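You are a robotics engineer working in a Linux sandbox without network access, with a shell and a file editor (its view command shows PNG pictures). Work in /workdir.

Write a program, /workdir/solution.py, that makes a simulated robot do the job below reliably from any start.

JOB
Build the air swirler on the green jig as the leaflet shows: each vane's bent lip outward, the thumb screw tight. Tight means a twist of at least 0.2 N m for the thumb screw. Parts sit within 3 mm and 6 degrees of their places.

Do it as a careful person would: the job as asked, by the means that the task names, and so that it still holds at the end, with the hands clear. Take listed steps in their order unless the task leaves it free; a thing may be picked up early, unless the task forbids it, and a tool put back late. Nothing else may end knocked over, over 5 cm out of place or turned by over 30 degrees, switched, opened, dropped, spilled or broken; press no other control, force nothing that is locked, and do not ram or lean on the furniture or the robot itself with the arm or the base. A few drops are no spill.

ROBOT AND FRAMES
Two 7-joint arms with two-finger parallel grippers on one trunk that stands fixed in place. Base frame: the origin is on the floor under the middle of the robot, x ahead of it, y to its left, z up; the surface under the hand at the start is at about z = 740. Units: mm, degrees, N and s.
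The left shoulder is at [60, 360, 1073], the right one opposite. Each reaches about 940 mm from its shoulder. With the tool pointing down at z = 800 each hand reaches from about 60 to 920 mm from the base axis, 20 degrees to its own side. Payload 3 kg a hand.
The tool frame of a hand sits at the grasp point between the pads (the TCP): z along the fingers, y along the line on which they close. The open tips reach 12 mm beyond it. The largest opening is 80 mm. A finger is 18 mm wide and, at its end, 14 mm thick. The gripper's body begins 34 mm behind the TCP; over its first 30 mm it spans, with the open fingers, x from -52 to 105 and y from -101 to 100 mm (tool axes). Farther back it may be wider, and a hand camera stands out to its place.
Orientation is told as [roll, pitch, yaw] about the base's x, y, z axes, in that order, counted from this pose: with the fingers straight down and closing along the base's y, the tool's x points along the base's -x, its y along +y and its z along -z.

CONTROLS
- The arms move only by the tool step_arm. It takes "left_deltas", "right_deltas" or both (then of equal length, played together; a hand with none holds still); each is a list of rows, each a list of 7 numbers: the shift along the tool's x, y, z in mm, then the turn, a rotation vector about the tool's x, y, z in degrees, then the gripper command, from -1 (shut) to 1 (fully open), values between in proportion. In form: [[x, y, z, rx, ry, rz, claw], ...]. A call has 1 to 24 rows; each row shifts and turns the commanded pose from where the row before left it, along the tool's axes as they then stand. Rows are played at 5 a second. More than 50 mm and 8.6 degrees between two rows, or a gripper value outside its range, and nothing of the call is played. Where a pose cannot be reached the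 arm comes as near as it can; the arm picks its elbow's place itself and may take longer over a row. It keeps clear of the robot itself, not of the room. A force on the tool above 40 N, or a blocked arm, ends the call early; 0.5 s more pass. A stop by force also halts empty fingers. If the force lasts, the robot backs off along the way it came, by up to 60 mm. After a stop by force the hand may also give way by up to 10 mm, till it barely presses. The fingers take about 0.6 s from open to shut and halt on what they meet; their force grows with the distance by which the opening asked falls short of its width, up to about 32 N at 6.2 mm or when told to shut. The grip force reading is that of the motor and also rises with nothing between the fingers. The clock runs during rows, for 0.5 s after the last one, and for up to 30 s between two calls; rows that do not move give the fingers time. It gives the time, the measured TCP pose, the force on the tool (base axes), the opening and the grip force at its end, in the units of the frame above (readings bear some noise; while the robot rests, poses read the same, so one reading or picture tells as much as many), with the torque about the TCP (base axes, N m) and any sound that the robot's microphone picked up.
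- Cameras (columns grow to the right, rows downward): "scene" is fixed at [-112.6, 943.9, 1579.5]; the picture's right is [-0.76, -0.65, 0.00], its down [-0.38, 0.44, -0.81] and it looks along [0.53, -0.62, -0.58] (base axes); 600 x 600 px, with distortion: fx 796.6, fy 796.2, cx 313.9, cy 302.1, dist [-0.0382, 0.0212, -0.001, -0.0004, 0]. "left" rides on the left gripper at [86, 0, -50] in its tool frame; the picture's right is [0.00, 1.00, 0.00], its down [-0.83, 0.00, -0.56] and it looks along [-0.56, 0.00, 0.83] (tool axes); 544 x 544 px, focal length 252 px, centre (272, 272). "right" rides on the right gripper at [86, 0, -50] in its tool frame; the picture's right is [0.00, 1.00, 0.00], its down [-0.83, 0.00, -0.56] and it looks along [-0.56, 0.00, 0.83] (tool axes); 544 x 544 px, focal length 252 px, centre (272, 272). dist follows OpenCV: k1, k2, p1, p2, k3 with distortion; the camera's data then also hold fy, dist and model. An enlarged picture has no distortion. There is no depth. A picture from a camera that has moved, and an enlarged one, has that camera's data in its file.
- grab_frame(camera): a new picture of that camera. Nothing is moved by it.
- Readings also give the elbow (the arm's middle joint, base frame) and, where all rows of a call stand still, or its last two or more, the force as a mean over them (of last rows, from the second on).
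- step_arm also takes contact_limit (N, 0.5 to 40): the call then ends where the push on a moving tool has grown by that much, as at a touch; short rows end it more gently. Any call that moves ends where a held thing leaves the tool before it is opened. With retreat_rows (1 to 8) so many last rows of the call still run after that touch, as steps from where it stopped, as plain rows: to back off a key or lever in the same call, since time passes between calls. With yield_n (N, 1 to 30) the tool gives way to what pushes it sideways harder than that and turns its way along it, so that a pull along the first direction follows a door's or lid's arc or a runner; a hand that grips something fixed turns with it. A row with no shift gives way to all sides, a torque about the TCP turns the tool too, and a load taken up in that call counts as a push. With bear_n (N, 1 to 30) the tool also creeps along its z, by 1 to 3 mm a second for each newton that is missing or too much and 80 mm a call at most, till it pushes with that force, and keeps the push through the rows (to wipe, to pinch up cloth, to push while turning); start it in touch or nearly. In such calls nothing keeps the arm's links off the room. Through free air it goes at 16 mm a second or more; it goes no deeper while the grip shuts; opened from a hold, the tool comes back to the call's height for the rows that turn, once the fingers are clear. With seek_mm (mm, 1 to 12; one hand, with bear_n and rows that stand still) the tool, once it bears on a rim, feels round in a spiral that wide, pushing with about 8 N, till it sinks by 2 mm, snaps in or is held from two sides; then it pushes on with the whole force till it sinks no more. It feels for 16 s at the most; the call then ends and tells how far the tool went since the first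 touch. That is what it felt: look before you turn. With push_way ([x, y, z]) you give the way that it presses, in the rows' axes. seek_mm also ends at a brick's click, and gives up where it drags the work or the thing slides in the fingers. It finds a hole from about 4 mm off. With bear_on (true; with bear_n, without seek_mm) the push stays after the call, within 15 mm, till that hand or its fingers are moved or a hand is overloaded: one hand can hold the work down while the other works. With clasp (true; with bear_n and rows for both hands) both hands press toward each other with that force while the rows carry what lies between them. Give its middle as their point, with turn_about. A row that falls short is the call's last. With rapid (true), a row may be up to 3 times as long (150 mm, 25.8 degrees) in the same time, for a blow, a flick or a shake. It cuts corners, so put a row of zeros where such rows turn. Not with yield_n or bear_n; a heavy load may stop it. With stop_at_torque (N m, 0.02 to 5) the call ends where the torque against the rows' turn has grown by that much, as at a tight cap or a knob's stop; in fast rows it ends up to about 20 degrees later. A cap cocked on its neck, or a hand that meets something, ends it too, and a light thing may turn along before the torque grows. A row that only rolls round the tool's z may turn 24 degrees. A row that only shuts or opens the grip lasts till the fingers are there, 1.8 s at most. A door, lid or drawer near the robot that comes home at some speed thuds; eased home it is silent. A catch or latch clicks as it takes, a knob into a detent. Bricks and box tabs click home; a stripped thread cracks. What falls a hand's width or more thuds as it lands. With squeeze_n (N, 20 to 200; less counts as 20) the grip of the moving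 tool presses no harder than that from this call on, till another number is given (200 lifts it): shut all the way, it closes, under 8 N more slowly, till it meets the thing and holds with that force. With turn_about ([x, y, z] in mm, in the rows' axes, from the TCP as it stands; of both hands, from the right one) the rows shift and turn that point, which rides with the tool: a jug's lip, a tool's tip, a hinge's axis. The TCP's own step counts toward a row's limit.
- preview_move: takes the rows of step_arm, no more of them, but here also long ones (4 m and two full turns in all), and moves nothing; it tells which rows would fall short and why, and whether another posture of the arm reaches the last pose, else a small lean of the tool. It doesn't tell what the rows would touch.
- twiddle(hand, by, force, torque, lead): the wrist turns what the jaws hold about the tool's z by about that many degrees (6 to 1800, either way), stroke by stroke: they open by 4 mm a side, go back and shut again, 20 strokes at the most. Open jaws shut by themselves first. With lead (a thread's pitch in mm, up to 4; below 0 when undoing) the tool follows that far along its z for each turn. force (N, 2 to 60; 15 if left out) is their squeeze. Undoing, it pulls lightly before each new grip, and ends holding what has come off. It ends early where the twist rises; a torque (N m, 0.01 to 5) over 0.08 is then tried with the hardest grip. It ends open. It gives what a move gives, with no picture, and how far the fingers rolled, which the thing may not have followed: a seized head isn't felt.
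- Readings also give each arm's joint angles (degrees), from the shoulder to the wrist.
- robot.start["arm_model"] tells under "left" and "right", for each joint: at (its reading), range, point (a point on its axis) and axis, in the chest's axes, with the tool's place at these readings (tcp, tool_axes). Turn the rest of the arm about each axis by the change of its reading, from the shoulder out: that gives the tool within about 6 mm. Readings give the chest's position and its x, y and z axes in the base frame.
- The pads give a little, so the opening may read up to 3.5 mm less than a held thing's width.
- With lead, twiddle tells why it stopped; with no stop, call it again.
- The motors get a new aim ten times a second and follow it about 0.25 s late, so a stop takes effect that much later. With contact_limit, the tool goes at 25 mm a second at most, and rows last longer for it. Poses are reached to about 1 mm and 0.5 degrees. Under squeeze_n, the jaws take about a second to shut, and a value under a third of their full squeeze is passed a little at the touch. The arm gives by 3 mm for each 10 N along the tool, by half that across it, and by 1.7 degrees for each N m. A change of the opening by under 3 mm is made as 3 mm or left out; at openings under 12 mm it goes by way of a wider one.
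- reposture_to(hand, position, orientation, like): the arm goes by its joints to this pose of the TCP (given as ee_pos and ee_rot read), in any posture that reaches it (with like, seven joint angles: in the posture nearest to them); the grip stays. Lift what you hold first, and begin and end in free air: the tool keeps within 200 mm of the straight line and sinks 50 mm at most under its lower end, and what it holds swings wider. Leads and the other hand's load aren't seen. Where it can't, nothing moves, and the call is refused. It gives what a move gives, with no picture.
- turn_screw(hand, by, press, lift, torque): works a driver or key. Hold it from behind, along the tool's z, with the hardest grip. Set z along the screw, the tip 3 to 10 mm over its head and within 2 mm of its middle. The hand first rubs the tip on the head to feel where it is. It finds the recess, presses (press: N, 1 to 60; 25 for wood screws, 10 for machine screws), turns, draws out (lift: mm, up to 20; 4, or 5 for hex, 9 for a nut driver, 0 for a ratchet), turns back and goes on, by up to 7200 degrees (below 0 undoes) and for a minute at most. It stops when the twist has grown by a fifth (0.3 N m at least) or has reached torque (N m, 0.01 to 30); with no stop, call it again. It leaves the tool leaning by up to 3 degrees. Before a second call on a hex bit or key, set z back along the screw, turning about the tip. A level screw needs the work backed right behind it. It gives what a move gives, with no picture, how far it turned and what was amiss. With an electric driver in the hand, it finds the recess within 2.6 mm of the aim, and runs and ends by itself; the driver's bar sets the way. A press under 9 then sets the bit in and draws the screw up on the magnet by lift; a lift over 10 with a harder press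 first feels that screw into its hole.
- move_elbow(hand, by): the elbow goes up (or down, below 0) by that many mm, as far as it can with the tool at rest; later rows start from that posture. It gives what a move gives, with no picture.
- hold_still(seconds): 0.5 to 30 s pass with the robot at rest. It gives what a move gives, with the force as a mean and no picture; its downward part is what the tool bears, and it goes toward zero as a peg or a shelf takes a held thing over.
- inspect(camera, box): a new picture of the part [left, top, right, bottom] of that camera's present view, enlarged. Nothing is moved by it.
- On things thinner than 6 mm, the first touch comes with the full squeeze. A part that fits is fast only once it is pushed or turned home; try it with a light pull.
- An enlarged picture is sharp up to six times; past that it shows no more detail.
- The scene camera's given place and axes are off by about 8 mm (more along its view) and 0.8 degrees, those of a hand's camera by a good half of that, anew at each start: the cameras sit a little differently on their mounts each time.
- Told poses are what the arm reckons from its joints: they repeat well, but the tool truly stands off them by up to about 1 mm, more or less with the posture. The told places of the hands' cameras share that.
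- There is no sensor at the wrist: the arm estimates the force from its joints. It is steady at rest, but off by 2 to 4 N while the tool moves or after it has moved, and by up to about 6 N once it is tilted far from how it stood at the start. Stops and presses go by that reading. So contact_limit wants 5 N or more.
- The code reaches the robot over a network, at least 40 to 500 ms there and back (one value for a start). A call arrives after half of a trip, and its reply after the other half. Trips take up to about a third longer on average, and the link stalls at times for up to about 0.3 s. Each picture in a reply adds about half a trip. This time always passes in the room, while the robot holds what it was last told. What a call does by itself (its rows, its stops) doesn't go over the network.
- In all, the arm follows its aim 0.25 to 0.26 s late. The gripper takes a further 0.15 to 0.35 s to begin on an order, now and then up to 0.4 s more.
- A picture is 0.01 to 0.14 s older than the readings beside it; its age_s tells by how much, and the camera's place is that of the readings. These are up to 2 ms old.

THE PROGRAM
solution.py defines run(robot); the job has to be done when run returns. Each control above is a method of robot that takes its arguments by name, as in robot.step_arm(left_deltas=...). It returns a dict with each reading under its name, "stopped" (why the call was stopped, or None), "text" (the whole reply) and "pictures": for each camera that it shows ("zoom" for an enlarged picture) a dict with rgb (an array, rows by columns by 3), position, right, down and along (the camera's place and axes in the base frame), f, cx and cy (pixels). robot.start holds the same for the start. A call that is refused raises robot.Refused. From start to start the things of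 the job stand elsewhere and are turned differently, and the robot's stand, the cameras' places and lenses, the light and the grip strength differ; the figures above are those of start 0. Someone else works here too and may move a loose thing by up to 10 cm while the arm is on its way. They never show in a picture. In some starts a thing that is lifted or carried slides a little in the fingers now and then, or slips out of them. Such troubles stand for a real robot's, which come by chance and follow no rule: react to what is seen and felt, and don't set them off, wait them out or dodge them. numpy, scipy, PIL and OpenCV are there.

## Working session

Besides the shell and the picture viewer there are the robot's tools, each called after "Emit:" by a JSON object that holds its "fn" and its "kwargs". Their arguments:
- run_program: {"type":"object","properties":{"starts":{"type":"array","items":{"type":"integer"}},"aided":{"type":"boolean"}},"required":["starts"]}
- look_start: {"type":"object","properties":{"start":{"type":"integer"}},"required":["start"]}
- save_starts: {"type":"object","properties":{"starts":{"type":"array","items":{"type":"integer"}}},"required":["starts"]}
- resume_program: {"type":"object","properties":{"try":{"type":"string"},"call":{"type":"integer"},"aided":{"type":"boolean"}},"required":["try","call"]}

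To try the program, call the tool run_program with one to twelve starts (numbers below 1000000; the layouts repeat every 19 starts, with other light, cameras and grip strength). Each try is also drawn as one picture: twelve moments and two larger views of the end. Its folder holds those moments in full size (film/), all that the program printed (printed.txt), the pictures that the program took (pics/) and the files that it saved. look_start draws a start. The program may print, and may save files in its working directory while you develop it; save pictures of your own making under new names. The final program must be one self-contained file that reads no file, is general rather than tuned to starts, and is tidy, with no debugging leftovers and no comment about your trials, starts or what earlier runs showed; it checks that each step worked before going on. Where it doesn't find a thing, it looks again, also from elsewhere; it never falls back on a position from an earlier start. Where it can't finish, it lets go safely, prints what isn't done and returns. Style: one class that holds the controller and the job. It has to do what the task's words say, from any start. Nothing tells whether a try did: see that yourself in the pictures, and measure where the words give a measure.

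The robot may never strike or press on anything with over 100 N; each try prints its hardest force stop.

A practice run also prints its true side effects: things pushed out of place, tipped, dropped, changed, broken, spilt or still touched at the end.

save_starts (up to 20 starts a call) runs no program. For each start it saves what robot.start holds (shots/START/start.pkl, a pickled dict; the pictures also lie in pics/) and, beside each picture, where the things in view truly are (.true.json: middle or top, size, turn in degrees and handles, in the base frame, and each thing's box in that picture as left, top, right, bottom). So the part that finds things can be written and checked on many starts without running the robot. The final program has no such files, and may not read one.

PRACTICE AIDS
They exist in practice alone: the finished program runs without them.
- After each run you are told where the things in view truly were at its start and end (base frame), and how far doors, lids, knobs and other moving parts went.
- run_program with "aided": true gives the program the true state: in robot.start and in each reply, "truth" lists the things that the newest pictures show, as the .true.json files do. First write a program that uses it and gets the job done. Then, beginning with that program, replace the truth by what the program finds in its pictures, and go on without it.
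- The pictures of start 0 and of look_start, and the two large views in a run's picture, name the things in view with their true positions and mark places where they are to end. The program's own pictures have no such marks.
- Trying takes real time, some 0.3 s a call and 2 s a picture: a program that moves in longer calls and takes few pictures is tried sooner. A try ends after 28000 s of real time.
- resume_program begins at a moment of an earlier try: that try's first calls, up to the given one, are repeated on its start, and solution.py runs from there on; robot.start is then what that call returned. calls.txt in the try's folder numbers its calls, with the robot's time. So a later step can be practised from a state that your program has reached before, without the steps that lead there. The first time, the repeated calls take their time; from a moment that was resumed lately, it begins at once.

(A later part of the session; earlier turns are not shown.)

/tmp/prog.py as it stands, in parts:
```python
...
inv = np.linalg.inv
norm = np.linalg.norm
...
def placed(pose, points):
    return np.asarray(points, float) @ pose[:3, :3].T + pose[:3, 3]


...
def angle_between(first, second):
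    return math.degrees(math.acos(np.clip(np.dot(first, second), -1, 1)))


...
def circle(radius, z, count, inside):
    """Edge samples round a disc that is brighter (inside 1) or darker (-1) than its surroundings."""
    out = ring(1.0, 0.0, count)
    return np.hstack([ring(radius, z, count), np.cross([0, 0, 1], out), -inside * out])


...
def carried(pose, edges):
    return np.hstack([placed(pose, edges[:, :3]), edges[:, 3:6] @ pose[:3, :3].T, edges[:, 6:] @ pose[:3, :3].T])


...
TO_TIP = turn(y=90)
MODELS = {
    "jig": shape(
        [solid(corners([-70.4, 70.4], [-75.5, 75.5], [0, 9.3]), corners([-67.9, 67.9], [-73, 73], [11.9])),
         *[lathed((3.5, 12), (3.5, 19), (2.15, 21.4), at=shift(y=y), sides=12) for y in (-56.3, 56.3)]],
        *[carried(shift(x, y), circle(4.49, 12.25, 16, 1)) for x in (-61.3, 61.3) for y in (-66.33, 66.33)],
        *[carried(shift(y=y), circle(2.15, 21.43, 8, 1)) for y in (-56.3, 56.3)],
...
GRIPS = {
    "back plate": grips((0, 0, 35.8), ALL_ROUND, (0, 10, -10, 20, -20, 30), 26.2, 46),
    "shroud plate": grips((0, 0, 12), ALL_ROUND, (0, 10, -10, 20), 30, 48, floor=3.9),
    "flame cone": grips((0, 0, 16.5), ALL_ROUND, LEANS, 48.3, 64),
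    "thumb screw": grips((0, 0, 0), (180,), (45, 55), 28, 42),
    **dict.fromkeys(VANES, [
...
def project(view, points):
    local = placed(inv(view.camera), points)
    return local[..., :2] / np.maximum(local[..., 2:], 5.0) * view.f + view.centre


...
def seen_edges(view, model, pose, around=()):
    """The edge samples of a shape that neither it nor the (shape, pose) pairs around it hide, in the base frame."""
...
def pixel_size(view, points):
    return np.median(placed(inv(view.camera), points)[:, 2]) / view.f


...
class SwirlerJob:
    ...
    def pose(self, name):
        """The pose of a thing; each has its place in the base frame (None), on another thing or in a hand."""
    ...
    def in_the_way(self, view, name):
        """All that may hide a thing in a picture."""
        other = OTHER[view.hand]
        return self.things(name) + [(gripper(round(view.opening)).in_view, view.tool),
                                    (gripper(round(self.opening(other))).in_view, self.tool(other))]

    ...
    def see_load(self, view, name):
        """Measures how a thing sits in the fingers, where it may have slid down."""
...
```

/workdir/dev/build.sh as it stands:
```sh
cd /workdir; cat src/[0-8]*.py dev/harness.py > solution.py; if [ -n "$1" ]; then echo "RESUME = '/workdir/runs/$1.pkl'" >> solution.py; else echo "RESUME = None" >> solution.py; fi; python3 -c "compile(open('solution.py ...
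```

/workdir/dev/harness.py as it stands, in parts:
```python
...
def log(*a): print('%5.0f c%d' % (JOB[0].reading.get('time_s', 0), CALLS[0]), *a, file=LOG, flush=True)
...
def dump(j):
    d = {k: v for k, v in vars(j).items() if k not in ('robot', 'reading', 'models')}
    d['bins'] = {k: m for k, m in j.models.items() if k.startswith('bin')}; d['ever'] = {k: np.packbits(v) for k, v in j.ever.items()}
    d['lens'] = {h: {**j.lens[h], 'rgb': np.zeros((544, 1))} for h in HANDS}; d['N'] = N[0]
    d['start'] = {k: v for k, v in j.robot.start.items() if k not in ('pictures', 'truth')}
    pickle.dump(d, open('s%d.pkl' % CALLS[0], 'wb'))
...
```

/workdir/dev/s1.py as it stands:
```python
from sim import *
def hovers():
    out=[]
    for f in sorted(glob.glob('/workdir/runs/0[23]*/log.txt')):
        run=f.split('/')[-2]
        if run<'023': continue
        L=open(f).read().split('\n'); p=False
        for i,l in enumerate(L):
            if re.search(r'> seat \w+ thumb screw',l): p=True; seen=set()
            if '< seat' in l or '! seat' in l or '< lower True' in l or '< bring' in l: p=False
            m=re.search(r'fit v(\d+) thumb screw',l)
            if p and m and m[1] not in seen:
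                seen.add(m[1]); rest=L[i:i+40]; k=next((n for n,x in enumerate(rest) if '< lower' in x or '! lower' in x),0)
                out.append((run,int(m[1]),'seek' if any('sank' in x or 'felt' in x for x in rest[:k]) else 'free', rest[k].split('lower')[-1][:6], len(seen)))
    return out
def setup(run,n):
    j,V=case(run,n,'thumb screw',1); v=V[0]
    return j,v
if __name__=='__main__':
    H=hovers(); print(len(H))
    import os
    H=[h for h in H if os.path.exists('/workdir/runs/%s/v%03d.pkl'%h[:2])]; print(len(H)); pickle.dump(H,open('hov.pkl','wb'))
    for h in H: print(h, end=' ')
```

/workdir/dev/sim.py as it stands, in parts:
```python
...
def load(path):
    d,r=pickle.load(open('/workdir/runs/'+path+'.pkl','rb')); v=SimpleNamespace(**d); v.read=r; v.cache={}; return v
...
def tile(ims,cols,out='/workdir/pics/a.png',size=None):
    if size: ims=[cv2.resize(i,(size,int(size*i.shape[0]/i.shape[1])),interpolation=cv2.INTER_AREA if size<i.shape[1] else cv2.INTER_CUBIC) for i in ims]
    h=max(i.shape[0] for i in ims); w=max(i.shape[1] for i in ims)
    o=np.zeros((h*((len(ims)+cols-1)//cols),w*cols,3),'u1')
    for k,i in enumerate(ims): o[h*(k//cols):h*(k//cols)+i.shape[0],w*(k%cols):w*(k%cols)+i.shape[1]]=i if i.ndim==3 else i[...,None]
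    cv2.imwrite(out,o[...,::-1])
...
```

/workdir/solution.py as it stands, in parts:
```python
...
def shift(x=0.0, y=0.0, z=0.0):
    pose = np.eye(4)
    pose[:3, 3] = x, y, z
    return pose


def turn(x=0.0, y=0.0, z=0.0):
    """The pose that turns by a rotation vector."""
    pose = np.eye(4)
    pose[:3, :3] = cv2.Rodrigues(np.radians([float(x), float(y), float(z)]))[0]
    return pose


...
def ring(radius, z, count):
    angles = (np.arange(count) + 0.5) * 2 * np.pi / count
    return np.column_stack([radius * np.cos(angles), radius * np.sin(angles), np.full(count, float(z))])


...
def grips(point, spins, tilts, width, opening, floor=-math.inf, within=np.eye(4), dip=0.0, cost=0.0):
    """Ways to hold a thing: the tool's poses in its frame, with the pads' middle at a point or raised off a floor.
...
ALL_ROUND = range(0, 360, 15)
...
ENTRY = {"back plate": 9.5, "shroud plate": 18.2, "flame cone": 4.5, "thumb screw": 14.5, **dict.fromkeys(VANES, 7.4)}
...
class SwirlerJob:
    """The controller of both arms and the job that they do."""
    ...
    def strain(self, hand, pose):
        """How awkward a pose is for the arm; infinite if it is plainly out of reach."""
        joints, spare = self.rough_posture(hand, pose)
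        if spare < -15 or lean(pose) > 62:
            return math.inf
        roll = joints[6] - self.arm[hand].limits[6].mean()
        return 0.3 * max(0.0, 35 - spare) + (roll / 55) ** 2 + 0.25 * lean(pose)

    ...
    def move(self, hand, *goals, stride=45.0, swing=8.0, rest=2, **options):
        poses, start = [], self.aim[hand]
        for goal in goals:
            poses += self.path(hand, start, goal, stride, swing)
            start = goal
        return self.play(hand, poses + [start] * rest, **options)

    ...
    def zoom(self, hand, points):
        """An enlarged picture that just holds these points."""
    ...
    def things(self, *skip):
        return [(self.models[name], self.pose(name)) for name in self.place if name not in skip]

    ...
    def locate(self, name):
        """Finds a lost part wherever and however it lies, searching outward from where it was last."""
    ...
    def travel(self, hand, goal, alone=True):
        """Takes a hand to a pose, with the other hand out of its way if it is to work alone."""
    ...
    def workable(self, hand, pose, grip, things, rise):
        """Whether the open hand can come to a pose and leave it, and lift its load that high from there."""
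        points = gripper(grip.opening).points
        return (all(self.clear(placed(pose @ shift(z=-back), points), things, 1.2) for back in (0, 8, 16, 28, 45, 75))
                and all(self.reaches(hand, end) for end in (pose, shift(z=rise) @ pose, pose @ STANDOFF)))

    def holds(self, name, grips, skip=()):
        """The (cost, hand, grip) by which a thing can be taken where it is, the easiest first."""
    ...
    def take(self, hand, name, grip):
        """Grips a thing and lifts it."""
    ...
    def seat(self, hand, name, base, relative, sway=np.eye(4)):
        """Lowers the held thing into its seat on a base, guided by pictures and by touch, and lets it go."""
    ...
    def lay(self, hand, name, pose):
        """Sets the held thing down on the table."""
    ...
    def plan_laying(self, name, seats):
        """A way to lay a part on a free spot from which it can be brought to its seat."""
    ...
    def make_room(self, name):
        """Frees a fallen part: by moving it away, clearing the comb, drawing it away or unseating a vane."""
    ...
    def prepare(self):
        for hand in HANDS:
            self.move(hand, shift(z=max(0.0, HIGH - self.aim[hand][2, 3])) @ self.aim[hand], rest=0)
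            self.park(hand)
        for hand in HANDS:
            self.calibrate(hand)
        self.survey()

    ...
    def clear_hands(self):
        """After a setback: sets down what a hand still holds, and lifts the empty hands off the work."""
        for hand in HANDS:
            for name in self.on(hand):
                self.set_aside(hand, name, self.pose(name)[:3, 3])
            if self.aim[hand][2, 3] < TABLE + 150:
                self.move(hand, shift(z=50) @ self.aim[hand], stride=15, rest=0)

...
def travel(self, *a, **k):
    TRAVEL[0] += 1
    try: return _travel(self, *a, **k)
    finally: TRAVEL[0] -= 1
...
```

```bash
cd /workdir/runs; for d in 039*; do echo == $d; grep -E "HOVER|ERR|Error|! |left the tool|force" $d/log.txt | cut -c1-230 | head -24; done
```

```text
== 039_start152
   97 c60   call step_arm stopped in row 8 (left hand): the force on the tool changed by as much as was asked; the c | 
  130 c76 HOVER 29 0.0 -0.0 3.2 -166.3 0.0 -68.9 [{'name': 'thumb screw', 'centre': [652.0, 21.0, 858.0], 'size': [27.0, 27.0, 44.0], 'yaw': -116.0, 'tilt': 2, 'foot_top_z': [835.0, 881.0]}, {'name': 'screw block', 'centre': [720.
  140 c80   call step_arm stopped in row 7 (right hand): the force on the tool changed by as much as was asked; the  | 
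  165 c94 HOVER 32 0.0 -0.0 3.2 -166.3 0.0 -68.9 [{'name': 'thumb screw', 'centre': [650.0, 17.0, 860.0], 'size': [27.0, 27.0, 44.0], 'yaw': -129.0, 'tilt': 8, 'foot_top_z': [836.0, 884.0]}, {'name': 'screw block', 'centre': [720.
  200 c111 HOVER 35 0.0 -0.0 3.2 -166.3 0.0 -68.9 [{'name': 'thumb screw', 'centre': [649.0, 14.0, 858.0], 'size': [27.0, 27.0, 44.0], 'yaw': -115.0, 'tilt': 15, 'foot_top_z': [833.0, 884.0]}, {'name': 'screw block', 'centre': [72
  211 c115   call step_arm stopped in row 11 (right hand): the force on the tool changed by as much as was asked; the | 
  236 c129 HOVER 38 0.0 -0.0 3.2 -166.3 0.0 -68.9 [{'name': 'thumb screw', 'centre': [655.0, 15.0, 860.0], 'size': [27.0, 27.0, 44.0], 'yaw': -54.0, 'tilt': 22, 'foot_top_z': [834.0, 886.0]}, {'name': 'screw block', 'centre': [720
  249 c134   call step_arm stopped in row 11 (right hand): the force on the tool changed by as much as was asked; the | 
  280 c150 HOVER 41 0.0 -0.0 3.2 -166.3 0.0 -68.9 [{'name': 'thumb screw', 'centre': [644.0, 28.0, 860.0], 'size': [27.0, 27.0, 44.0], 'yaw': 111.0, 'tilt': 29, 'foot_top_z': [834.0, 887.0]}, {'name': 'screw block', 'centre': [720
  290 c154   call step_arm stopped in row 9 (left hand): the force on the tool changed by as much as was asked; the c | 
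  320 c169 HOVER 44 0.0 -0.0 3.2 -166.3 0.0 -68.9 [{'name': 'thumb screw', 'centre': [647.0, 11.0, 862.0], 'size': [27.0, 27.0, 44.0], 'yaw': -131.0, 'tilt': 41, 'foot_top_z': [836.0, 889.0]}, {'name': 'screw block', 'centre': [72
  330 c173   call step_arm stopped in row 10 (right hand): the force on the tool changed by as much as was asked; the | 
  357 c188 HOVER 47 0.0 -0.0 3.2 -166.3 0.0 -68.9 [{'name': 'thumb screw', 'centre': [651.0, 22.0, 856.0], 'size': [27.0, 27.0, 44.0], 'yaw': -83.0, 'tilt': 0, 'foot_top_z': [833.0, 878.0]}, {'name': 'screw block', 'centre': [720.
  369 c192   call step_arm stopped in row 11 (right hand): the force on the tool changed by as much as was asked; the | 
  392 c205 HOVER 50 0.0 -0.0 3.2 -166.3 0.0 -68.9 [{'name': 'thumb screw', 'centre': [651.0, 17.0, 859.0], 'size': [27.0, 27.0, 44.0], 'yaw': -114.0, 'tilt': 14, 'foot_top_z': [834.0, 884.0]}, {'name': 'screw block', 'centre': [72
== 039_start153
   97 c58 HOVER 27 0.0 -0.0 3.2 -166.3 0.0 -68.9 [{'name': 'thumb screw', 'centre': [651.0, 120.0, 860.0], 'size': [27.0, 27.0, 44.0], 'yaw': 119.0, 'tilt': 0, 'foot_top_z': [838.0, 882.0]}, {'name': 'screw block', 'centre': [720.
  110 c63   call step_arm stopped in row 11 (left hand): the force on the tool changed by as much as was asked; the  | 
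  137 c77 HOVER 30 0.0 -0.0 3.2 -166.3 0.0 -68.9 [{'name': 'thumb screw', 'centre': [652.0, 122.0, 860.0], 'size': [27.0, 27.0, 44.0], 'yaw': 53.0, 'tilt': 8, 'foot_top_z': [836.0, 884.0]}, {'name': 'screw block', 'centre': [720.0
  151 c82   call step_arm stopped in row 11 (left hand): the force on the tool changed by as much as was asked; the  | 
  178 c96 HOVER 33 0.0 -0.0 3.2 -166.3 0.0 -68.9 [{'name': 'thumb screw', 'centre': [650.0, 121.0, 858.0], 'size': [27.0, 27.0, 44.0], 'yaw': 97.0, 'tilt': 15, 'foot_top_z': [832.0, 884.0]}, {'name': 'screw block', 'centre': [720.
  219 c116 HOVER 36 0.0 -0.0 3.2 -166.3 0.0 -68.9 [{'name': 'thumb screw', 'centre': [653.0, 115.0, 860.0], 'size': [27.0, 27.0, 44.0], 'yaw': 80.0, 'tilt': 2, 'foot_top_z': [838.0, 883.0]}, {'name': 'screw block', 'centre': [720.
  221 c117   call step_arm stopped in row 6 (left hand): the held thing left the tool; the commanded pose is now the  | heard: thud
  221 c117 ! lay RuntimeError('the thumb screw slipped out of the fingers')
  221 c117 ERR Traceback (most recent call last):
    raise RuntimeError(f"the {name} slipped out of the fingers")
RuntimeError: the thumb screw slipped out of the fingers
  266 c139 ! take RuntimeError('the thumb screw is not where it was')
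  266 c139 ERR Traceback (most recent call last):
    raise RuntimeError(f"the {name} is not where it was")
RuntimeError: the thumb screw is not where it was
  302 c158 ERR Traceback (most recent call last):
TypeError: cannot unpack non-iterable NoneType object
  302 c158 ERR Traceback (most recent call last):
TypeError: cannot unpack non-iterable NoneType object
  302 c158 ERR Traceback (most recent call last):
TypeError: cannot unpack non-iterable NoneType object
  302 c158 ERR Traceback (most recent call last):
TypeError: cannot unpack non-iterable NoneType object
  302 c158 ERR Traceback (most recent call last):
== 039_start155
  115 c75 HOVER 26 0.0 -0.0 3.2 -166.3 0.0 -68.9 [{'name': 'thumb screw', 'centre': [753.0, 19.0, 860.0], 'size': [27.0, 27.0, 44.0], 'yaw': 106.0, 'tilt': 0, 'foot_top_z': [838.0, 882.0]}, {'name': 'screw block', 'centre': [820.0
  150 c94 HOVER 29 0.0 -0.0 3.2 -166.3 0.0 -68.9 [{'name': 'thumb screw', 'centre': [750.0, 19.0, 860.0], 'size': [27.0, 27.0, 44.0], 'yaw': -174.0, 'tilt': 9, 'foot_top_z': [836.0, 884.0]}, {'name': 'screw block', 'centre': [820.
  161 c99   call step_arm stopped in row 11 (left hand): the force on the tool changed by as much as was asked; the  | 
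  184 c113 HOVER 32 0.0 -0.0 3.2 -166.3 0.0 -68.9 [{'name': 'thumb screw', 'centre': [753.0, 16.0, 860.0], 'size': [27.0, 27.0, 44.0], 'yaw': 116.0, 'tilt': 12, 'foot_top_z': [835.0, 884.0]}, {'name': 'screw block', 'centre': [820
  215 c130 HOVER 35 0.0 -0.0 3.2 -166.3 0.0 -68.9 [{'name': 'thumb screw', 'centre': [753.0, 23.0, 861.0], 'size': [27.0, 27.0, 44.0], 'yaw': 63.0, 'tilt': 20, 'foot_top_z': [835.0, 887.0]}, {'name': 'screw block', 'centre': [820.
  246 c147 HOVER 38 0.0 -0.0 3.2 -166.3 0.0 -68.9 [{'name': 'thumb screw', 'centre': [748.0, 23.0, 860.0], 'size': [27.0, 27.0, 44.0], 'yaw': 95.0, 'tilt': 28, 'foot_top_z': [832.0, 888.0]}, {'name': 'screw block', 'centre': [820.
  276 c164 HOVER 41 0.0 -0.0 3.2 -166.3 0.0 -68.9 [{'name': 'thumb screw', 'centre': [752.0, 27.0, 866.0], 'size': [27.0, 27.0, 44.0], 'yaw': 43.0, 'tilt': 41, 'foot_top_z': [837.0, 895.0]}, {'name': 'screw block', 'centre': [820.
  311 c183 HOVER 44 0.0 -0.0 3.2 -166.3 0.0 -68.9 [{'name': 'thumb screw', 'centre': [751.0, 17.0, 862.0], 'size': [27.0, 27.0, 44.0], 'yaw': 84.0, 'tilt': 1, 'foot_top_z': [840.0, 884.0]}, {'name': 'screw block', 'centre': [820.0
  344 c201 HOVER 47 0.0 -0.0 3.2 -166.3 0.0 -68.9 [{'name': 'thumb screw', 'centre': [749.0, 20.0, 863.0], 'size': [27.0, 27.0, 44.0], 'yaw': 78.0, 'tilt': 17, 'foot_top_z': [836.0, 890.0]}, {'name': 'screw block', 'centre': [820.
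  354 c205   call step_arm stopped in row 10 (left hand): the force on the tool changed by as much as was asked; the  | 
== 039_start156
  133 c72 HOVER 28 0.0 -0.0 3.2 -166.3 0.0 -68.9 [{'name': 'thumb screw', 'centre': [799.0, 69.0, 859.0], 'size': [27.0, 27.0, 44.0], 'yaw': -91.0, 'tilt': 0, 'foot_top_z': [837.0, 881.0]}, {'name': 'screw block', 'centre': [870.0
  172 c90 HOVER 31 0.0 -0.0 3.2 -166.3 0.0 -68.9 [{'name': 'thumb screw', 'centre': [797.0, 67.0, 860.0], 'size': [27.0, 27.0, 44.0], 'yaw': -169.0, 'tilt': 7, 'foot_top_z': [836.0, 884.0]}, {'name': 'screw block', 'centre': [870.
  212 c109 HOVER 34 0.0 -0.0 3.2 -166.3 0.0 -68.9 [{'name': 'thumb screw', 'centre': [797.0, 64.0, 863.0], 'size': [27.0, 27.0, 44.0], 'yaw': -111.0, 'tilt': 16, 'foot_top_z': [837.0, 888.0]}, {'name': 'screw block', 'centre': [87
  249 c126 HOVER 37 0.0 -0.0 3.2 -166.3 0.0 -68.9 [{'name': 'thumb screw', 'centre': [796.0, 64.0, 861.0], 'size': [27.0, 27.0, 44.0], 'yaw': -146.0, 'tilt': 21, 'foot_top_z': [834.0, 888.0]}, {'name': 'screw block', 'centre': [87
  286 c144 HOVER 40 0.0 -0.0 3.2 -166.3 0.0 -68.9 [{'name': 'thumb screw', 'centre': [797.0, 61.0, 859.0], 'size': [27.0, 27.0, 44.0], 'yaw': -121.0, 'tilt': 32, 'foot_top_z': [832.0, 887.0]}, {'name': 'screw block', 'centre': [87
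  324 c162 HOVER 43 0.0 -0.0 3.2 -166.3 0.0 -68.9 [{'name': 'thumb screw', 'centre': [797.0, 59.0, 864.0], 'size': [27.0, 27.0, 44.0], 'yaw': -101.0, 'tilt': 40, 'foot_top_z': [838.0, 890.0]}, {'name': 'screw block', 'centre': [87
  335 c166   call step_arm stopped in row 11 (right hand): the force on the tool changed by as much as was asked; the | 
  346 c173 ! take RuntimeError('the thumb screw is not where it was')
  346 c173 ERR Traceback (most recent call last):
    raise RuntimeError(f"the {name} is not where it was")
RuntimeError: the thumb screw is not where it was
  424 c206   call step_arm stopped in row 8 (left hand): the force on the tool changed by as much as was asked; the c | 
  451 c220 HOVER 57 0.0 -0.0 3.2 -166.3 0.0 -68.9 [{'name': 'thumb screw', 'centre': [797.0, 73.0, 859.0], 'size': [27.0, 27.0, 44.0], 'yaw': 19.0, 'tilt': 16, 'foot_top_z': [833.0, 885.0]}, {'name': 'screw block', 'centre': [870.
== 039_start158
  102 c64   call step_arm stopped in row 8 (right hand): the force on the tool changed by as much as was asked; the  | 
  139 c81 HOVER 30 0.0 -0.0 3.2 -166.3 0.0 -68.9 [{'name': 'thumb screw', 'centre': [751.0, 69.0, 860.0], 'size': [27.0, 27.0, 44.0], 'yaw': 135.0, 'tilt': 0, 'foot_top_z': [838.0, 882.0]}, {'name': 'screw block', 'centre': [820.0
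  154 c87   call step_arm stopped in row 2 (left hand): the force on the tool passed its limit at 40 N (the readings | stops so far: 1, the hardest at 40 N
  177 c100 HOVER 33 0.0 -0.0 3.2 -166.3 0.0 -68.9 [{'name': 'thumb screw', 'centre': [751.0, 70.0, 860.0], 'size': [27.0, 27.0, 44.0], 'yaw': 71.0, 'tilt': 9, 'foot_top_z': [836.0, 884.0]}, {'name': 'screw block', 'centre': [820.0
  216 c120 HOVER 36 0.0 -0.0 3.2 -166.3 0.0 -68.9 [{'name': 'thumb screw', 'centre': [748.0, 74.0, 857.0], 'size': [27.0, 27.0, 44.0], 'yaw': 119.0, 'tilt': 13, 'foot_top_z': [832.0, 881.0]}, {'name': 'screw block', 'centre': [820
  253 c138 HOVER 39 0.0 -0.0 3.2 -166.3 0.0 -68.9 [{'name': 'thumb screw', 'centre': [751.0, 74.0, 861.0], 'size': [27.0, 27.0, 44.0], 'yaw': 57.0, 'tilt': 19, 'foot_top_z': [835.0, 888.0]}, {'name': 'screw block', 'centre': [820.
  288 c156 HOVER 42 0.0 -0.0 3.2 -166.3 0.0 -68.9 [{'name': 'thumb screw', 'centre': [749.0, 72.0, 862.0], 'size': [27.0, 27.0, 44.0], 'yaw': 116.0, 'tilt': 28, 'foot_top_z': [836.0, 888.0]}, {'name': 'screw block', 'centre': [820
  330 c177 HOVER 45 0.0 -0.0 3.2 -166.3 0.0 -68.9 [{'name': 'thumb screw', 'centre': [740.0, 67.0, 865.0], 'size': [27.0, 27.0, 44.0], 'yaw': 167.0, 'tilt': 43, 'foot_top_z': [837.0, 893.0]}, {'name': 'screw block', 'centre': [820
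  375 c200 HOVER 48 0.0 -0.0 3.2 -166.3 0.0 -68.9 [{'name': 'thumb screw', 'centre': [751.0, 66.0, 860.0], 'size': [27.0, 27.0, 44.0], 'yaw': 72.0, 'tilt': 0, 'foot_top_z': [838.0, 882.0]}, {'name': 'screw block', 'centre': [820.0
  414 c219 HOVER 51 0.0 -0.0 3.2 -166.3 0.0 -68.9 [{'name': 'thumb screw', 'centre': [748.0, 72.0, 860.0], 'size': [27.0, 27.0, 44.0], 'yaw': 76.0, 'tilt': 16, 'foot_top_z': [833.0, 886.0]}, {'name': 'screw block', 'centre': [820.
== 039_start161
   89 c58   call step_arm stopped in row 10 (right hand): the held thing left the tool; the commanded pose is now th | 
   89 c58 ! lay RuntimeError('the thumb screw slipped out of the fingers')
   89 c58 ERR Traceback (most recent call last):
    raise RuntimeError(f"the {name} slipped out of the fingers")
RuntimeError: the thumb screw slipped out of the fingers
  120 c76 ERR Traceback (most recent call last):
TypeError: cannot unpack non-iterable NoneType object
  120 c76 ERR Traceback (most recent call last):
TypeError: cannot unpack non-iterable NoneType object
  120 c76 ERR Traceback (most recent call last):
TypeError: cannot unpack non-iterable NoneType object
  120 c76 ERR Traceback (most recent call last):
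TypeError: cannot unpack non-iterable NoneType object
  120 c76 ERR Traceback (most recent call last):
TypeError: cannot unpack non-iterable NoneType object
  120 c76 ERR Traceback (most recent call last):
TypeError: cannot unpack non-iterable NoneType object
  120 c76 ERR Traceback (most recent call last):
TypeError: cannot unpack non-iterable NoneType object
  120 c76 ERR Traceback (most recent call last):
TypeError: cannot unpack non-iterable NoneType object
  120 c76 ERR Traceback (most recent call last):
TypeError: cannot unpack non-iterable NoneType object
  120 c76 ERR Traceback (most recent call last):
== 039_start162
   89 c63   call step_arm stopped in row 9 (right hand): the force on the tool changed by as much as was asked; the  | 
  125 c81 HOVER 33 0.0 -0.0 3.2 -166.3 0.0 -68.9 [{'name': 'thumb screw', 'centre': [700.0, 18.0, 860.0], 'size': [27.0, 27.0, 44.0], 'yaw': 106.0, 'tilt': 0, 'foot_top_z': [837.0, 882.0]}, {'name': 'screw block', 'centre': [770.0
  160 c99 HOVER 36 0.0 -0.0 3.2 -166.3 0.0 -68.9 [{'name': 'thumb screw', 'centre': [698.0, 21.0, 859.0], 'size': [27.0, 27.0, 44.0], 'yaw': 53.0, 'tilt': 8, 'foot_top_z': [835.0, 884.0]}, {'name': 'screw block', 'centre': [770.0,
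  170 c103   call step_arm stopped in row 10 (left hand): the force on the tool changed by as much as was asked; the  | 
  194 c117 HOVER 39 0.0 -0.0 3.2 -166.3 0.0 -68.9 [{'name': 'thumb screw', 'centre': [700.0, 19.0, 859.0], 'size': [27.0, 27.0, 44.0], 'yaw': 94.0, 'tilt': 12, 'foot_top_z': [833.0, 884.0]}, {'name': 'screw block', 'centre': [770.
  207 c122   call step_arm stopped in row 10 (left hand): the force on the tool changed by as much as was asked; the  | 
  228 c135 HOVER 42 0.0 -0.0 3.2 -166.3 0.0 -68.9 [{'name': 'thumb screw', 'centre': [703.0, 22.0, 861.0], 'size': [27.0, 27.0, 44.0], 'yaw': 43.0, 'tilt': 22, 'foot_top_z': [834.0, 888.0]}, {'name': 'screw block', 'centre': [770.
  238 c139   call step_arm stopped in row 11 (left hand): the force on the tool changed by as much as was asked; the  | 
  262 c153 HOVER 45 0.0 -0.0 3.2 -166.3 0.0 -68.9 [{'name': 'thumb screw', 'centre': [698.0, 21.0, 860.0], 'size': [27.0, 27.0, 44.0], 'yaw': 114.0, 'tilt': 31, 'foot_top_z': [834.0, 887.0]}, {'name': 'screw block', 'centre': [770
  273 c158   call step_arm stopped in row 11 (left hand): the force on the tool changed by as much as was asked; the  | 
  294 c171 HOVER 48 0.0 -0.0 3.2 -166.3 0.0 -68.9 [{'name': 'thumb screw', 'centre': [705.0, 26.0, 864.0], 'size': [27.0, 27.0, 44.0], 'yaw': 33.0, 'tilt': 44, 'foot_top_z': [836.0, 892.0]}, {'name': 'screw block', 'centre': [770.
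  303 c175   call step_arm stopped in row 9 (left hand): the force on the tool changed by as much as was asked; the c | 
  329 c190 HOVER 51 0.0 -0.0 3.2 -166.3 0.0 -68.9 [{'name': 'thumb screw', 'centre': [703.0, 18.0, 862.0], 'size': [27.0, 27.0, 44.0], 'yaw': 139.0, 'tilt': 0, 'foot_top_z': [840.0, 885.0]}, {'name': 'screw block', 'centre': [770.
  366 c209 HOVER 54 0.0 -0.0 3.2 -166.3 0.0 -68.9 [{'name': 'thumb screw', 'centre': [698.0, 20.0, 862.0], 'size': [27.0, 27.0, 44.0], 'yaw': 53.0, 'tilt': 18, 'foot_top_z': [836.0, 889.0]}, {'name': 'screw block', 'centre': [770.
== 039_start163
   95 c64   call step_arm stopped in row 7 (left hand): the force on the tool changed by as much as was asked; the c | 
  121 c79 HOVER 34 0.0 -0.0 3.2 -166.3 0.0 -68.9 [{'name': 'thumb screw', 'centre': [653.0, 16.0, 859.0], 'size': [27.0, 27.0, 44.0], 'yaw': 106.0, 'tilt': 1, 'foot_top_z': [837.0, 881.0]}, {'name': 'screw block', 'centre': [720.0
  133 c84   call step_arm stopped in row 11 (left hand): the force on the tool changed by as much as was asked; the  | 
  158 c100 HOVER 37 0.0 -0.0 3.2 -166.3 0.0 -68.9 [{'name': 'thumb screw', 'centre': [654.0, 19.0, 860.0], 'size': [27.0, 27.0, 44.0], 'yaw': 32.0, 'tilt': 8, 'foot_top_z': [836.0, 884.0]}, {'name': 'screw block', 'centre': [720.0
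  190 c118 HOVER 40 0.0 -0.0 3.2 -166.3 0.0 -68.9 [{'name': 'thumb screw', 'centre': [652.0, 20.0, 858.0], 'size': [27.0, 27.0, 44.0], 'yaw': 97.0, 'tilt': 16, 'foot_top_z': [832.0, 884.0]}, {'name': 'screw block', 'centre': [720.
  223 c135 HOVER 43 0.0 -0.0 3.2 -166.3 0.0 -68.9 [{'name': 'thumb screw', 'centre': [652.0, 24.0, 863.0], 'size': [27.0, 27.0, 44.0], 'yaw': 90.0, 'tilt': 23, 'foot_top_z': [837.0, 890.0]}, {'name': 'screw block', 'centre': [720.
  233 c139   call step_arm stopped in row 11 (left hand): the force on the tool changed by as much as was asked; the  | 
  255 c152 HOVER 46 0.0 -0.0 3.2 -166.3 0.0 -68.9 [{'name': 'thumb screw', 'centre': [648.0, 25.0, 861.0], 'size': [27.0, 27.0, 44.0], 'yaw': 104.0, 'tilt': 30, 'foot_top_z': [833.0, 888.0]}, {'name': 'screw block', 'centre': [720
  264 c156   call step_arm stopped in row 7 (left hand): the force on the tool changed by as much as was asked; the c | 
  285 c169 HOVER 49 0.0 -0.0 3.2 -166.3 0.0 -68.9 [{'name': 'thumb screw', 'centre': [657.0, 27.0, 863.0], 'size': [27.0, 27.0, 44.0], 'yaw': 66.0, 'tilt': 43, 'foot_top_z': [837.0, 889.0]}, {'name': 'screw block', 'centre': [720.
  292 c173   call step_arm stopped in row 9 (left hand): the force on the tool changed by as much as was asked; the c | 
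  319 c189 HOVER 52 0.0 -0.0 3.2 -166.3 0.0 -68.9 [{'name': 'thumb screw', 'centre': [653.0, 17.0, 858.0], 'size': [27.0, 27.0, 44.0], 'yaw': 58.0, 'tilt': 0, 'foot_top_z': [836.0, 880.0]}, {'name': 'screw block', 'centre': [720.0
  328 c193   call step_arm stopped in row 10 (left hand): the force on the tool changed by as much as was asked; the  | 
  351 c207 HOVER 55 0.0 -0.0 3.2 -166.3 0.0 -68.9 [{'name': 'thumb screw', 'centre': [651.0, 20.0, 858.0], 'size': [27.0, 27.0, 44.0], 'yaw': 108.0, 'tilt': 16, 'foot_top_z': [832.0, 883.0]}, {'name': 'screw block', 'centre': [720
  362 c211   call step_arm stopped in row 11 (left hand): the force on the tool changed by as much as was asked; the  | 
```

```bash
cd /workdir/dev; cat > s3.py <<'EOF'
from s1 import *
N='thumb screw'
def dataset():
    D=[]
    for f in sorted(glob.glob('/workdir/runs/039*/log.txt')):
        run=f.split('/')[-2]
        for l in open(f):
            m=re.search(r"HOVER (\d+) .*?'thumb screw', 'centre': (\[.*?\]).*?'tilt': (\d+)",l)
            if m:
                j,v=setup(run,int(m[1])); P=j.pose(N); c=placed(P,[15.55,0,0]); tilt=angle_between(P[:3,0],[0,0,-1])
                ok=norm(c-eval(m[2]))<2.3 and abs(tilt-int(m[3]))<2.6
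                D.append((run,int(m[1]),P,ok,(c-eval(m[2])).round(1),round(tilt-int(m[3]),1),int(m[3])))
    return D
NOM=inv(GRIPS[N][0].pose)
if __name__=='__main__':
    D=dataset(); pickle.dump(D,open('piv.pkl','wb'))
    for run,n,P,ok,dc,dt,t in D:
        j,v=setup(run,n); j.place[N]=v.hand,NOM; j.grip={v.hand:GRIPS[N][0]}
        j.see_load(v,N); E=j.pose(N)
        print(run[-3:],n,ok,dc,dt,'tilt',t,'tip err',(placed(inv(P),placed(E,[37.6,0,0]))-[37.6,0,0]).round(1))
EOF
OMP_NUM_THREADS=1 python3 s3.py; grep -B6 -A3 "passed its limit" ../runs/039_start158/log.txt | cut -c1-160
```

```text
152 29 True [-0.5 -1.6 -0.2] -1.8 tilt 2 tip err [-0.2 -0.1 -3. ]
152 32 True [-0.8 -0.1 -0.2] 0.6 tilt 8 tip err [-0.1 -0.1 -3.2]
152 35 True [-0.1  0.1  0.4] 0.4 tilt 15 tip err [ -4.2  -0.2 -11.3]
152 38 True [-0.3  0.1 -0. ] 0.1 tilt 22 tip err [ 0. -0. -0.]
152 41 True [-0.1  0.9 -0.1] 0.2 tilt 29 tip err [ -7.4  -0.  -18.1]
152 44 True [ 0.  -0.8  0.9] 0.6 tilt 41 tip err [ -8.8   0.  -24.5]
152 47 True [-0.4 -0.5 -0.3] 0.1 tilt 0 tip err [-0.2 -0.2 -1.2]
152 50 True [-0.6 -0.3  0.6] 1.7 tilt 14 tip err [-0.2 -0.3 -6.5]
153 27 True [ 0.2 -0.2 -0. ] 0.3 tilt 0 tip err [-0.1  0.2 -0.9]
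153 30 True [ 0.1 -1.2  0.1] -0.1 tilt 8 tip err [-0.2  0.4 -4. ]
153 33 True [0.2 0.  0.2] 0.4 tilt 15 tip err [-2.7  0.  -8.6]
153 36 True [ 0.1 -0.1  0.6] -0.2 tilt 2 tip err [ 0.   0.4 -1.3]
155 26 True [-0.5  0.7  0.1] 0.2 tilt 0 tip err [-0.4  0.4 -1.4]
155 29 True [-0.4  0.1 -0.4] -0.3 tilt 9 tip err [-0.3  0.2 -2.6]
155 32 True [-0.3  0.3 -0. ] 0.2 tilt 12 tip err [-0.5  0.  -2.8]
155 35 True [-0.1 -0.3  0. ] -0.3 tilt 20 tip err [-0.1  0.4  0.9]
155 38 True [-0.5  0.5 -0.1] 0.4 tilt 28 tip err [ -6.9   0.  -16.3]
155 41 True [-0.2  0.8  0.1] 0.6 tilt 41 tip err [ -4.9  -0.  -15.6]
155 44 True [-0.   0.5  0.3] 0.0 tilt 1 tip err [ 0.2  0.3 -0.8]
155 47 True [0.3 0.1 0.4] 0.6 tilt 17 tip err [ -0.7  -0.  -10.5]
156 28 True [-0.  -0.4 -0.1] 0.1 tilt 0 tip err [-0.   0.  -0.9]
156 31 True [-0.4  0.5 -0.3] 0.2 tilt 7 tip err [-0.7 -0.1 -2.6]
156 34 True [-0.2 -0.2 -0.5] -0.2 tilt 16 tip err [-0.4  0.1  1.1]
156 37 True [-0.6  0.1  0.6] -0.1 tilt 21 tip err [-0.5  0.3 -0.8]
156 40 True [-0.4 -0.2  0.4] -0.1 tilt 32 tip err [ -8.6   0.  -17.6]
156 43 True [-0.5 -0.4  0.2] 0.2 tilt 40 tip err [ -9.4   0.  -23.9]
156 57 True [-0.2  0.6 -0.5] 0.4 tilt 16 tip err [ -3.1   0.  -11.2]
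158 30 True [-0.9 -0.8  0.3] 0.1 tilt 0 tip err [-0.3 -0.4 -1.4]
158 33 True [-0.5 -0.5  0.3] -0.1 tilt 9 tip err [-0.   0.1 -3.1]
158 36 True [-0.5 -1.1  0.5] -0.1 tilt 13 tip err [-0.7 -0.3  0.3]
158 39 True [-0.4 -1.2  0.6] 0.5 tilt 19 tip err [-0.3 -0.2  1.3]
158 42 True [-0.5 -0.6  0.5] 0.3 tilt 28 tip err [ -3.2  -0.  -14.3]
158 45 True [-1.1 -1.3  0.2] -0.0 tilt 43 tip err [ -9.9  -0.  -25.6]
158 48 True [-1.3 -0.5  0.6] 0.4 tilt 0 tip err [ 0.   0.1 -0.8]
158 51 True [-1.2 -0.8  0.3] 0.1 tilt 16 tip err [-1.  -0.   0.9]
162 33 True [-0.4  0.3 -0.6] 0.2 tilt 0 tip err [0.3 0.  1.4]
162 36 True [0.3 0.4 0.1] -0.3 tilt 8 tip err [-0.4  0.5 -2. ]
162 39 True [-1.   0.2 -0. ] 0.6 tilt 12 tip err [-0.6  0.7 -4.3]
162 42 True [ 0.1  1.  -0.1] 0.6 tilt 22 tip err [-0.1  0.1 -0.1]
162 45 True [-0.4  0.2  0.5] 0.1 tilt 31 tip err [ -5.3   0.  -14.1]
162 48 True [ 0.3  1.1 -0.3] -0.2 tilt 44 tip err [-10.2   0.  -25.7]
162 51 True [-0.8  0.5  0.2] 0.3 tilt 0 tip err [-0.4  0.   1. ]
162 54 True [-0.7  1.4  0.4] -0.3 tilt 18 tip err [ -0.6   0.  -11.5]
163 34 True [ 0.8  2.  -0.1] -0.8 tilt 1 tip err [-0.2  0.4 -0.9]
163 37 True [0.7 0.9 0. ] 0.0 tilt 8 tip err [ 0.   0.1 -2. ]
163 40 True [0.5 1.1 0.1] -0.1 tilt 16 tip err [ -5.3   0.1 -11.9]
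163 43 True [ 0.2  1.2 -0. ] -0.3 tilt 23 tip err [-0.3 -0.2 -1.7]
163 46 True [ 0.6  1.9 -0.3] -0.0 tilt 30 tip err [-1.5  0.  -4.5]
163 49 True [1.5 1.4 0.2] 0.3 tilt 43 tip err [-10.4   0.  -26. ]
163 52 True [1.5 0.9 0.6] 0.1 tilt 0 tip err [ 0.1  0.1 -0.4]
163 55 True [ 0.7  1.4 -0.3] 0.3 tilt 16 tip err [-4.1 -0.  -8.6]
  127 c76   eased [556.2 -89.3 757.4] F [ 1.23 -1.73  1.51] open 42.0
  129 c77   shut left 26.3
  139 c81 HOVER 30 0.0 -0.0 3.2 -166.3 0.0 -68.9 [{'name': 'thumb screw', 'centre': [751.0, 69.0, 860.0], 'size': [27.0, 27.0, 44.0], 'yaw': 135.0, 'tilt': 0, '
  139 c81 > lay left thumb screw <559 -89 754 h0 l0>
  148 c84   fit v31 thumb screw q0.88 d -0.1 -0.1 -1.6 -0.0 -1.4 0.0 <559 -89 777 h0 l1>
  153 c86   eased [556.5 -89.7 757.5] F [ 1.06 -1.85  3.08] open 26.3
  154 c87   call step_arm stopped in row 2 (left hand): the force on the tool passed its limit at 40 N (the readings | stops so far: 1, the hardest at 40 N
  157 c89 > clear_hands
  158 c90 > take left thumb screw grip<-2 0 3 h-0 l36>
  160 c92   fit v32 thumb screw q0.88 d -0.5 -4.2 0.9 -0.0 -0.1 0.3 <558 -94 755 h0 l0>
```

```bash
cd /workdir/dev; cat > s4.py <<'EOF'
from s3 import *
D=pickle.load(open('piv.pkl','rb')); ims=[]
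T=MODELS[N]
E=np.vstack([carried(TO_TIP,circle(r,z,60,0)) for r,z in ((13.2,-6.5),(14,-5.7),(14,5.2),(13.2,6),(7.8,6),(7.8,15.4),(3.8,35.5),(2.3,37.6))])
M2=SimpleNamespace(**{**vars(T),'marks':E,'outline':0,'tint':'light'})
for run,n,P,ok,*_ in [d for d in D if d[0][-3:] in ('162','156')][:12:1][0:12:2]:
    j,v=setup(run,n)
    c=project(v,placed(P,[[13,0,0]]))[0]; s=int(27/pixel_size(v,P[None,:3,3])); k=560/(2*s)
    M=np.array([[k,0,-(c[0]-s)*k],[0,k,-(c[1]-s)*k]]); im=cv2.warpAffine(v.rgb,M,(560,560),flags=cv2.INTER_CUBIC)
    im=(255*(im/255.)**.7).astype('u1')
    for p in project(v,seen_edges(v,M2,P,j.in_the_way(v,N))[:,:3]):
        p=M@np.r_[p,1]; cv2.circle(im,tuple(np.round(p*16).astype(int).tolist()),16,(0,255,255),-1,cv2.LINE_AA,4)
    ims.append(im)
tile(ims,3)
EOF
python3 s4.py
```

```text
(no output)
```

View /workdir/pics/a.png

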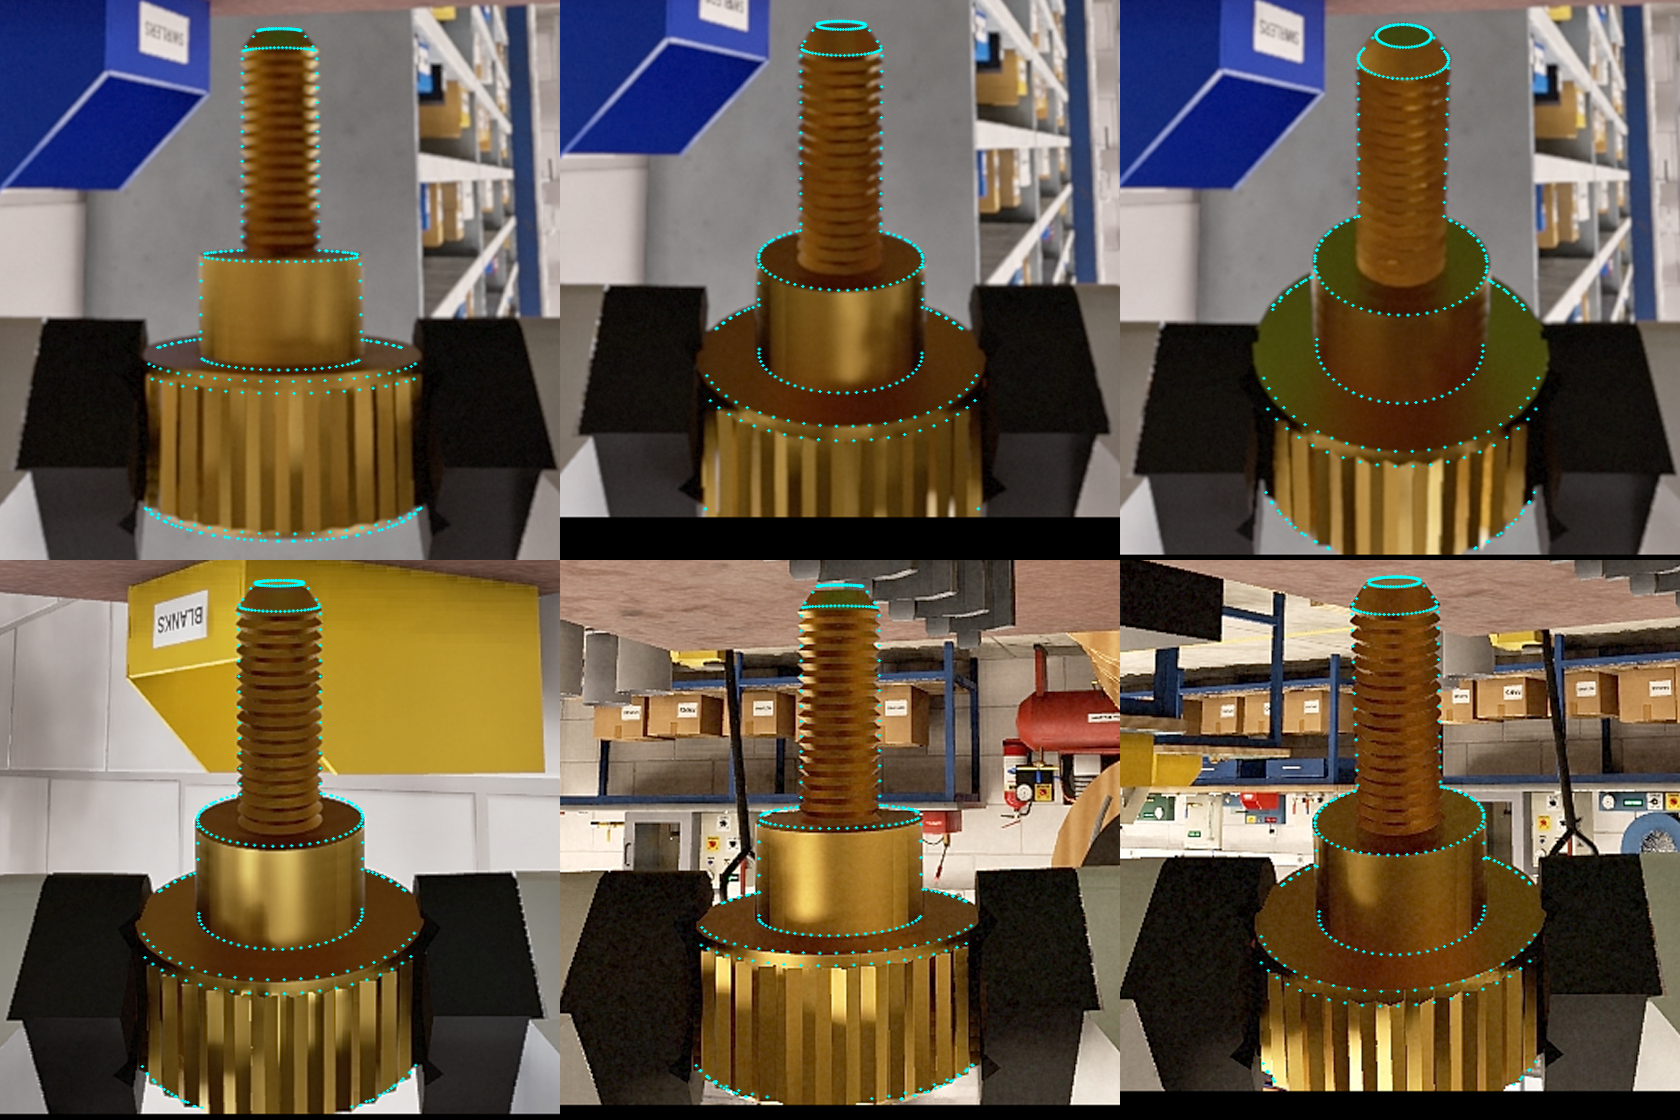

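```bash
cd /workdir; cat > dev/pivots2.py <<'EOF'

def run(robot):
    j = JOB[0] = SwirlerJob(robot); name = 'thumb screw'
    RNG[0] = rng = np.random.default_rng(int(abs(j.reading['left_ee_pos'][0] * 1000)))
    j.prepare(); ENTRY[name] = 24
    SwirlerJob.see_load = lambda *a: None
    SwirlerJob.check_seated = lambda *a: None
    seats = [('block', shift(z=44.4) @ turn(z=spin) @ TO_TIP) for spin in ALL_ROUND]
    shown = [('jig', shift(z=135) @ turn(z=spin) @ TO_TIP) for spin in ALL_ROUND]
    done = 0; tilts = [51, 57, 64, 71, 80, 92, 55, 66]; nominal = GRIPS[name][0]
    for k in range(14):
        if done == len(tilts): break
        try:
            j.clear_hands(); dump(j)
            if name in j.lost: j.locate(name); continue
            if j.place[name][0] is None:
                plan = j.plan(name, GRIPS[name][:1], seats)
                if not plan:
                    plan = j.plan_laying(name, seats)
                    if not plan: j.make_room(name); continue
                    hand, grip, _, pose = plan; j.take(hand, name, grip); j.lay(hand, name, pose); continue
                hand, grip, base, rel = plan; j.take(hand, name, grip); j.seat(hand, name, base, rel); continue
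            off = (rng.uniform(-4, 1), 0, rng.uniform(-2, 4)) if done in (2, 4, 6, 7) else (0, 0, 0)
            t = tilts[done] + rng.uniform(-2, 2); done += 1
            ways = [g for roll in range(0, 360, 30) for g in grips(off, (180,), (t,), 28, 42, within=turn(x=roll))]
            _, hand, grip = next(j.holds(name, ways)); back = j.place[name]
            j.take(hand, name, grip); j.move(hand, shift(z=30) @ j.aim[hand], stride=8)
            others = sorted([r for b, r in shown if j.workable(hand, j.pose(b) @ r @ nominal.pose, nominal, j.things(name), 10)], key=lambda r: j.strain(hand, j.pose('jig') @ r @ nominal.pose))
            at = j.pose('jig') @ others[rng.integers(min(len(others), 7)) * (done % 2)]
            j.travel(hand, at @ nominal.pose)
            v = j.zoom(hand, np.vstack([placed(at, MODELS[name].points), placed(at, [[-14, 0, 14]]), placed(j.pose('jig'), ring(28, 73, 12))]))
            log('HOVER', v.n, [{k: t[k] for k in ('name', 'centre', 'tilt')} for t in j.reading.get('truth', []) if 'thumb' in str(t.get('name'))])
            j.seat(hand, name, *back)
        except Exception as e: log('ERR', repr(e))
    j.clear_hands()
EOF
sh dev/build.sh; cat dev/pivots2.py >> solution.py; python3 -c "compile(open('solution.py').read(),'s','exec')"
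```

```text
(no output)
```

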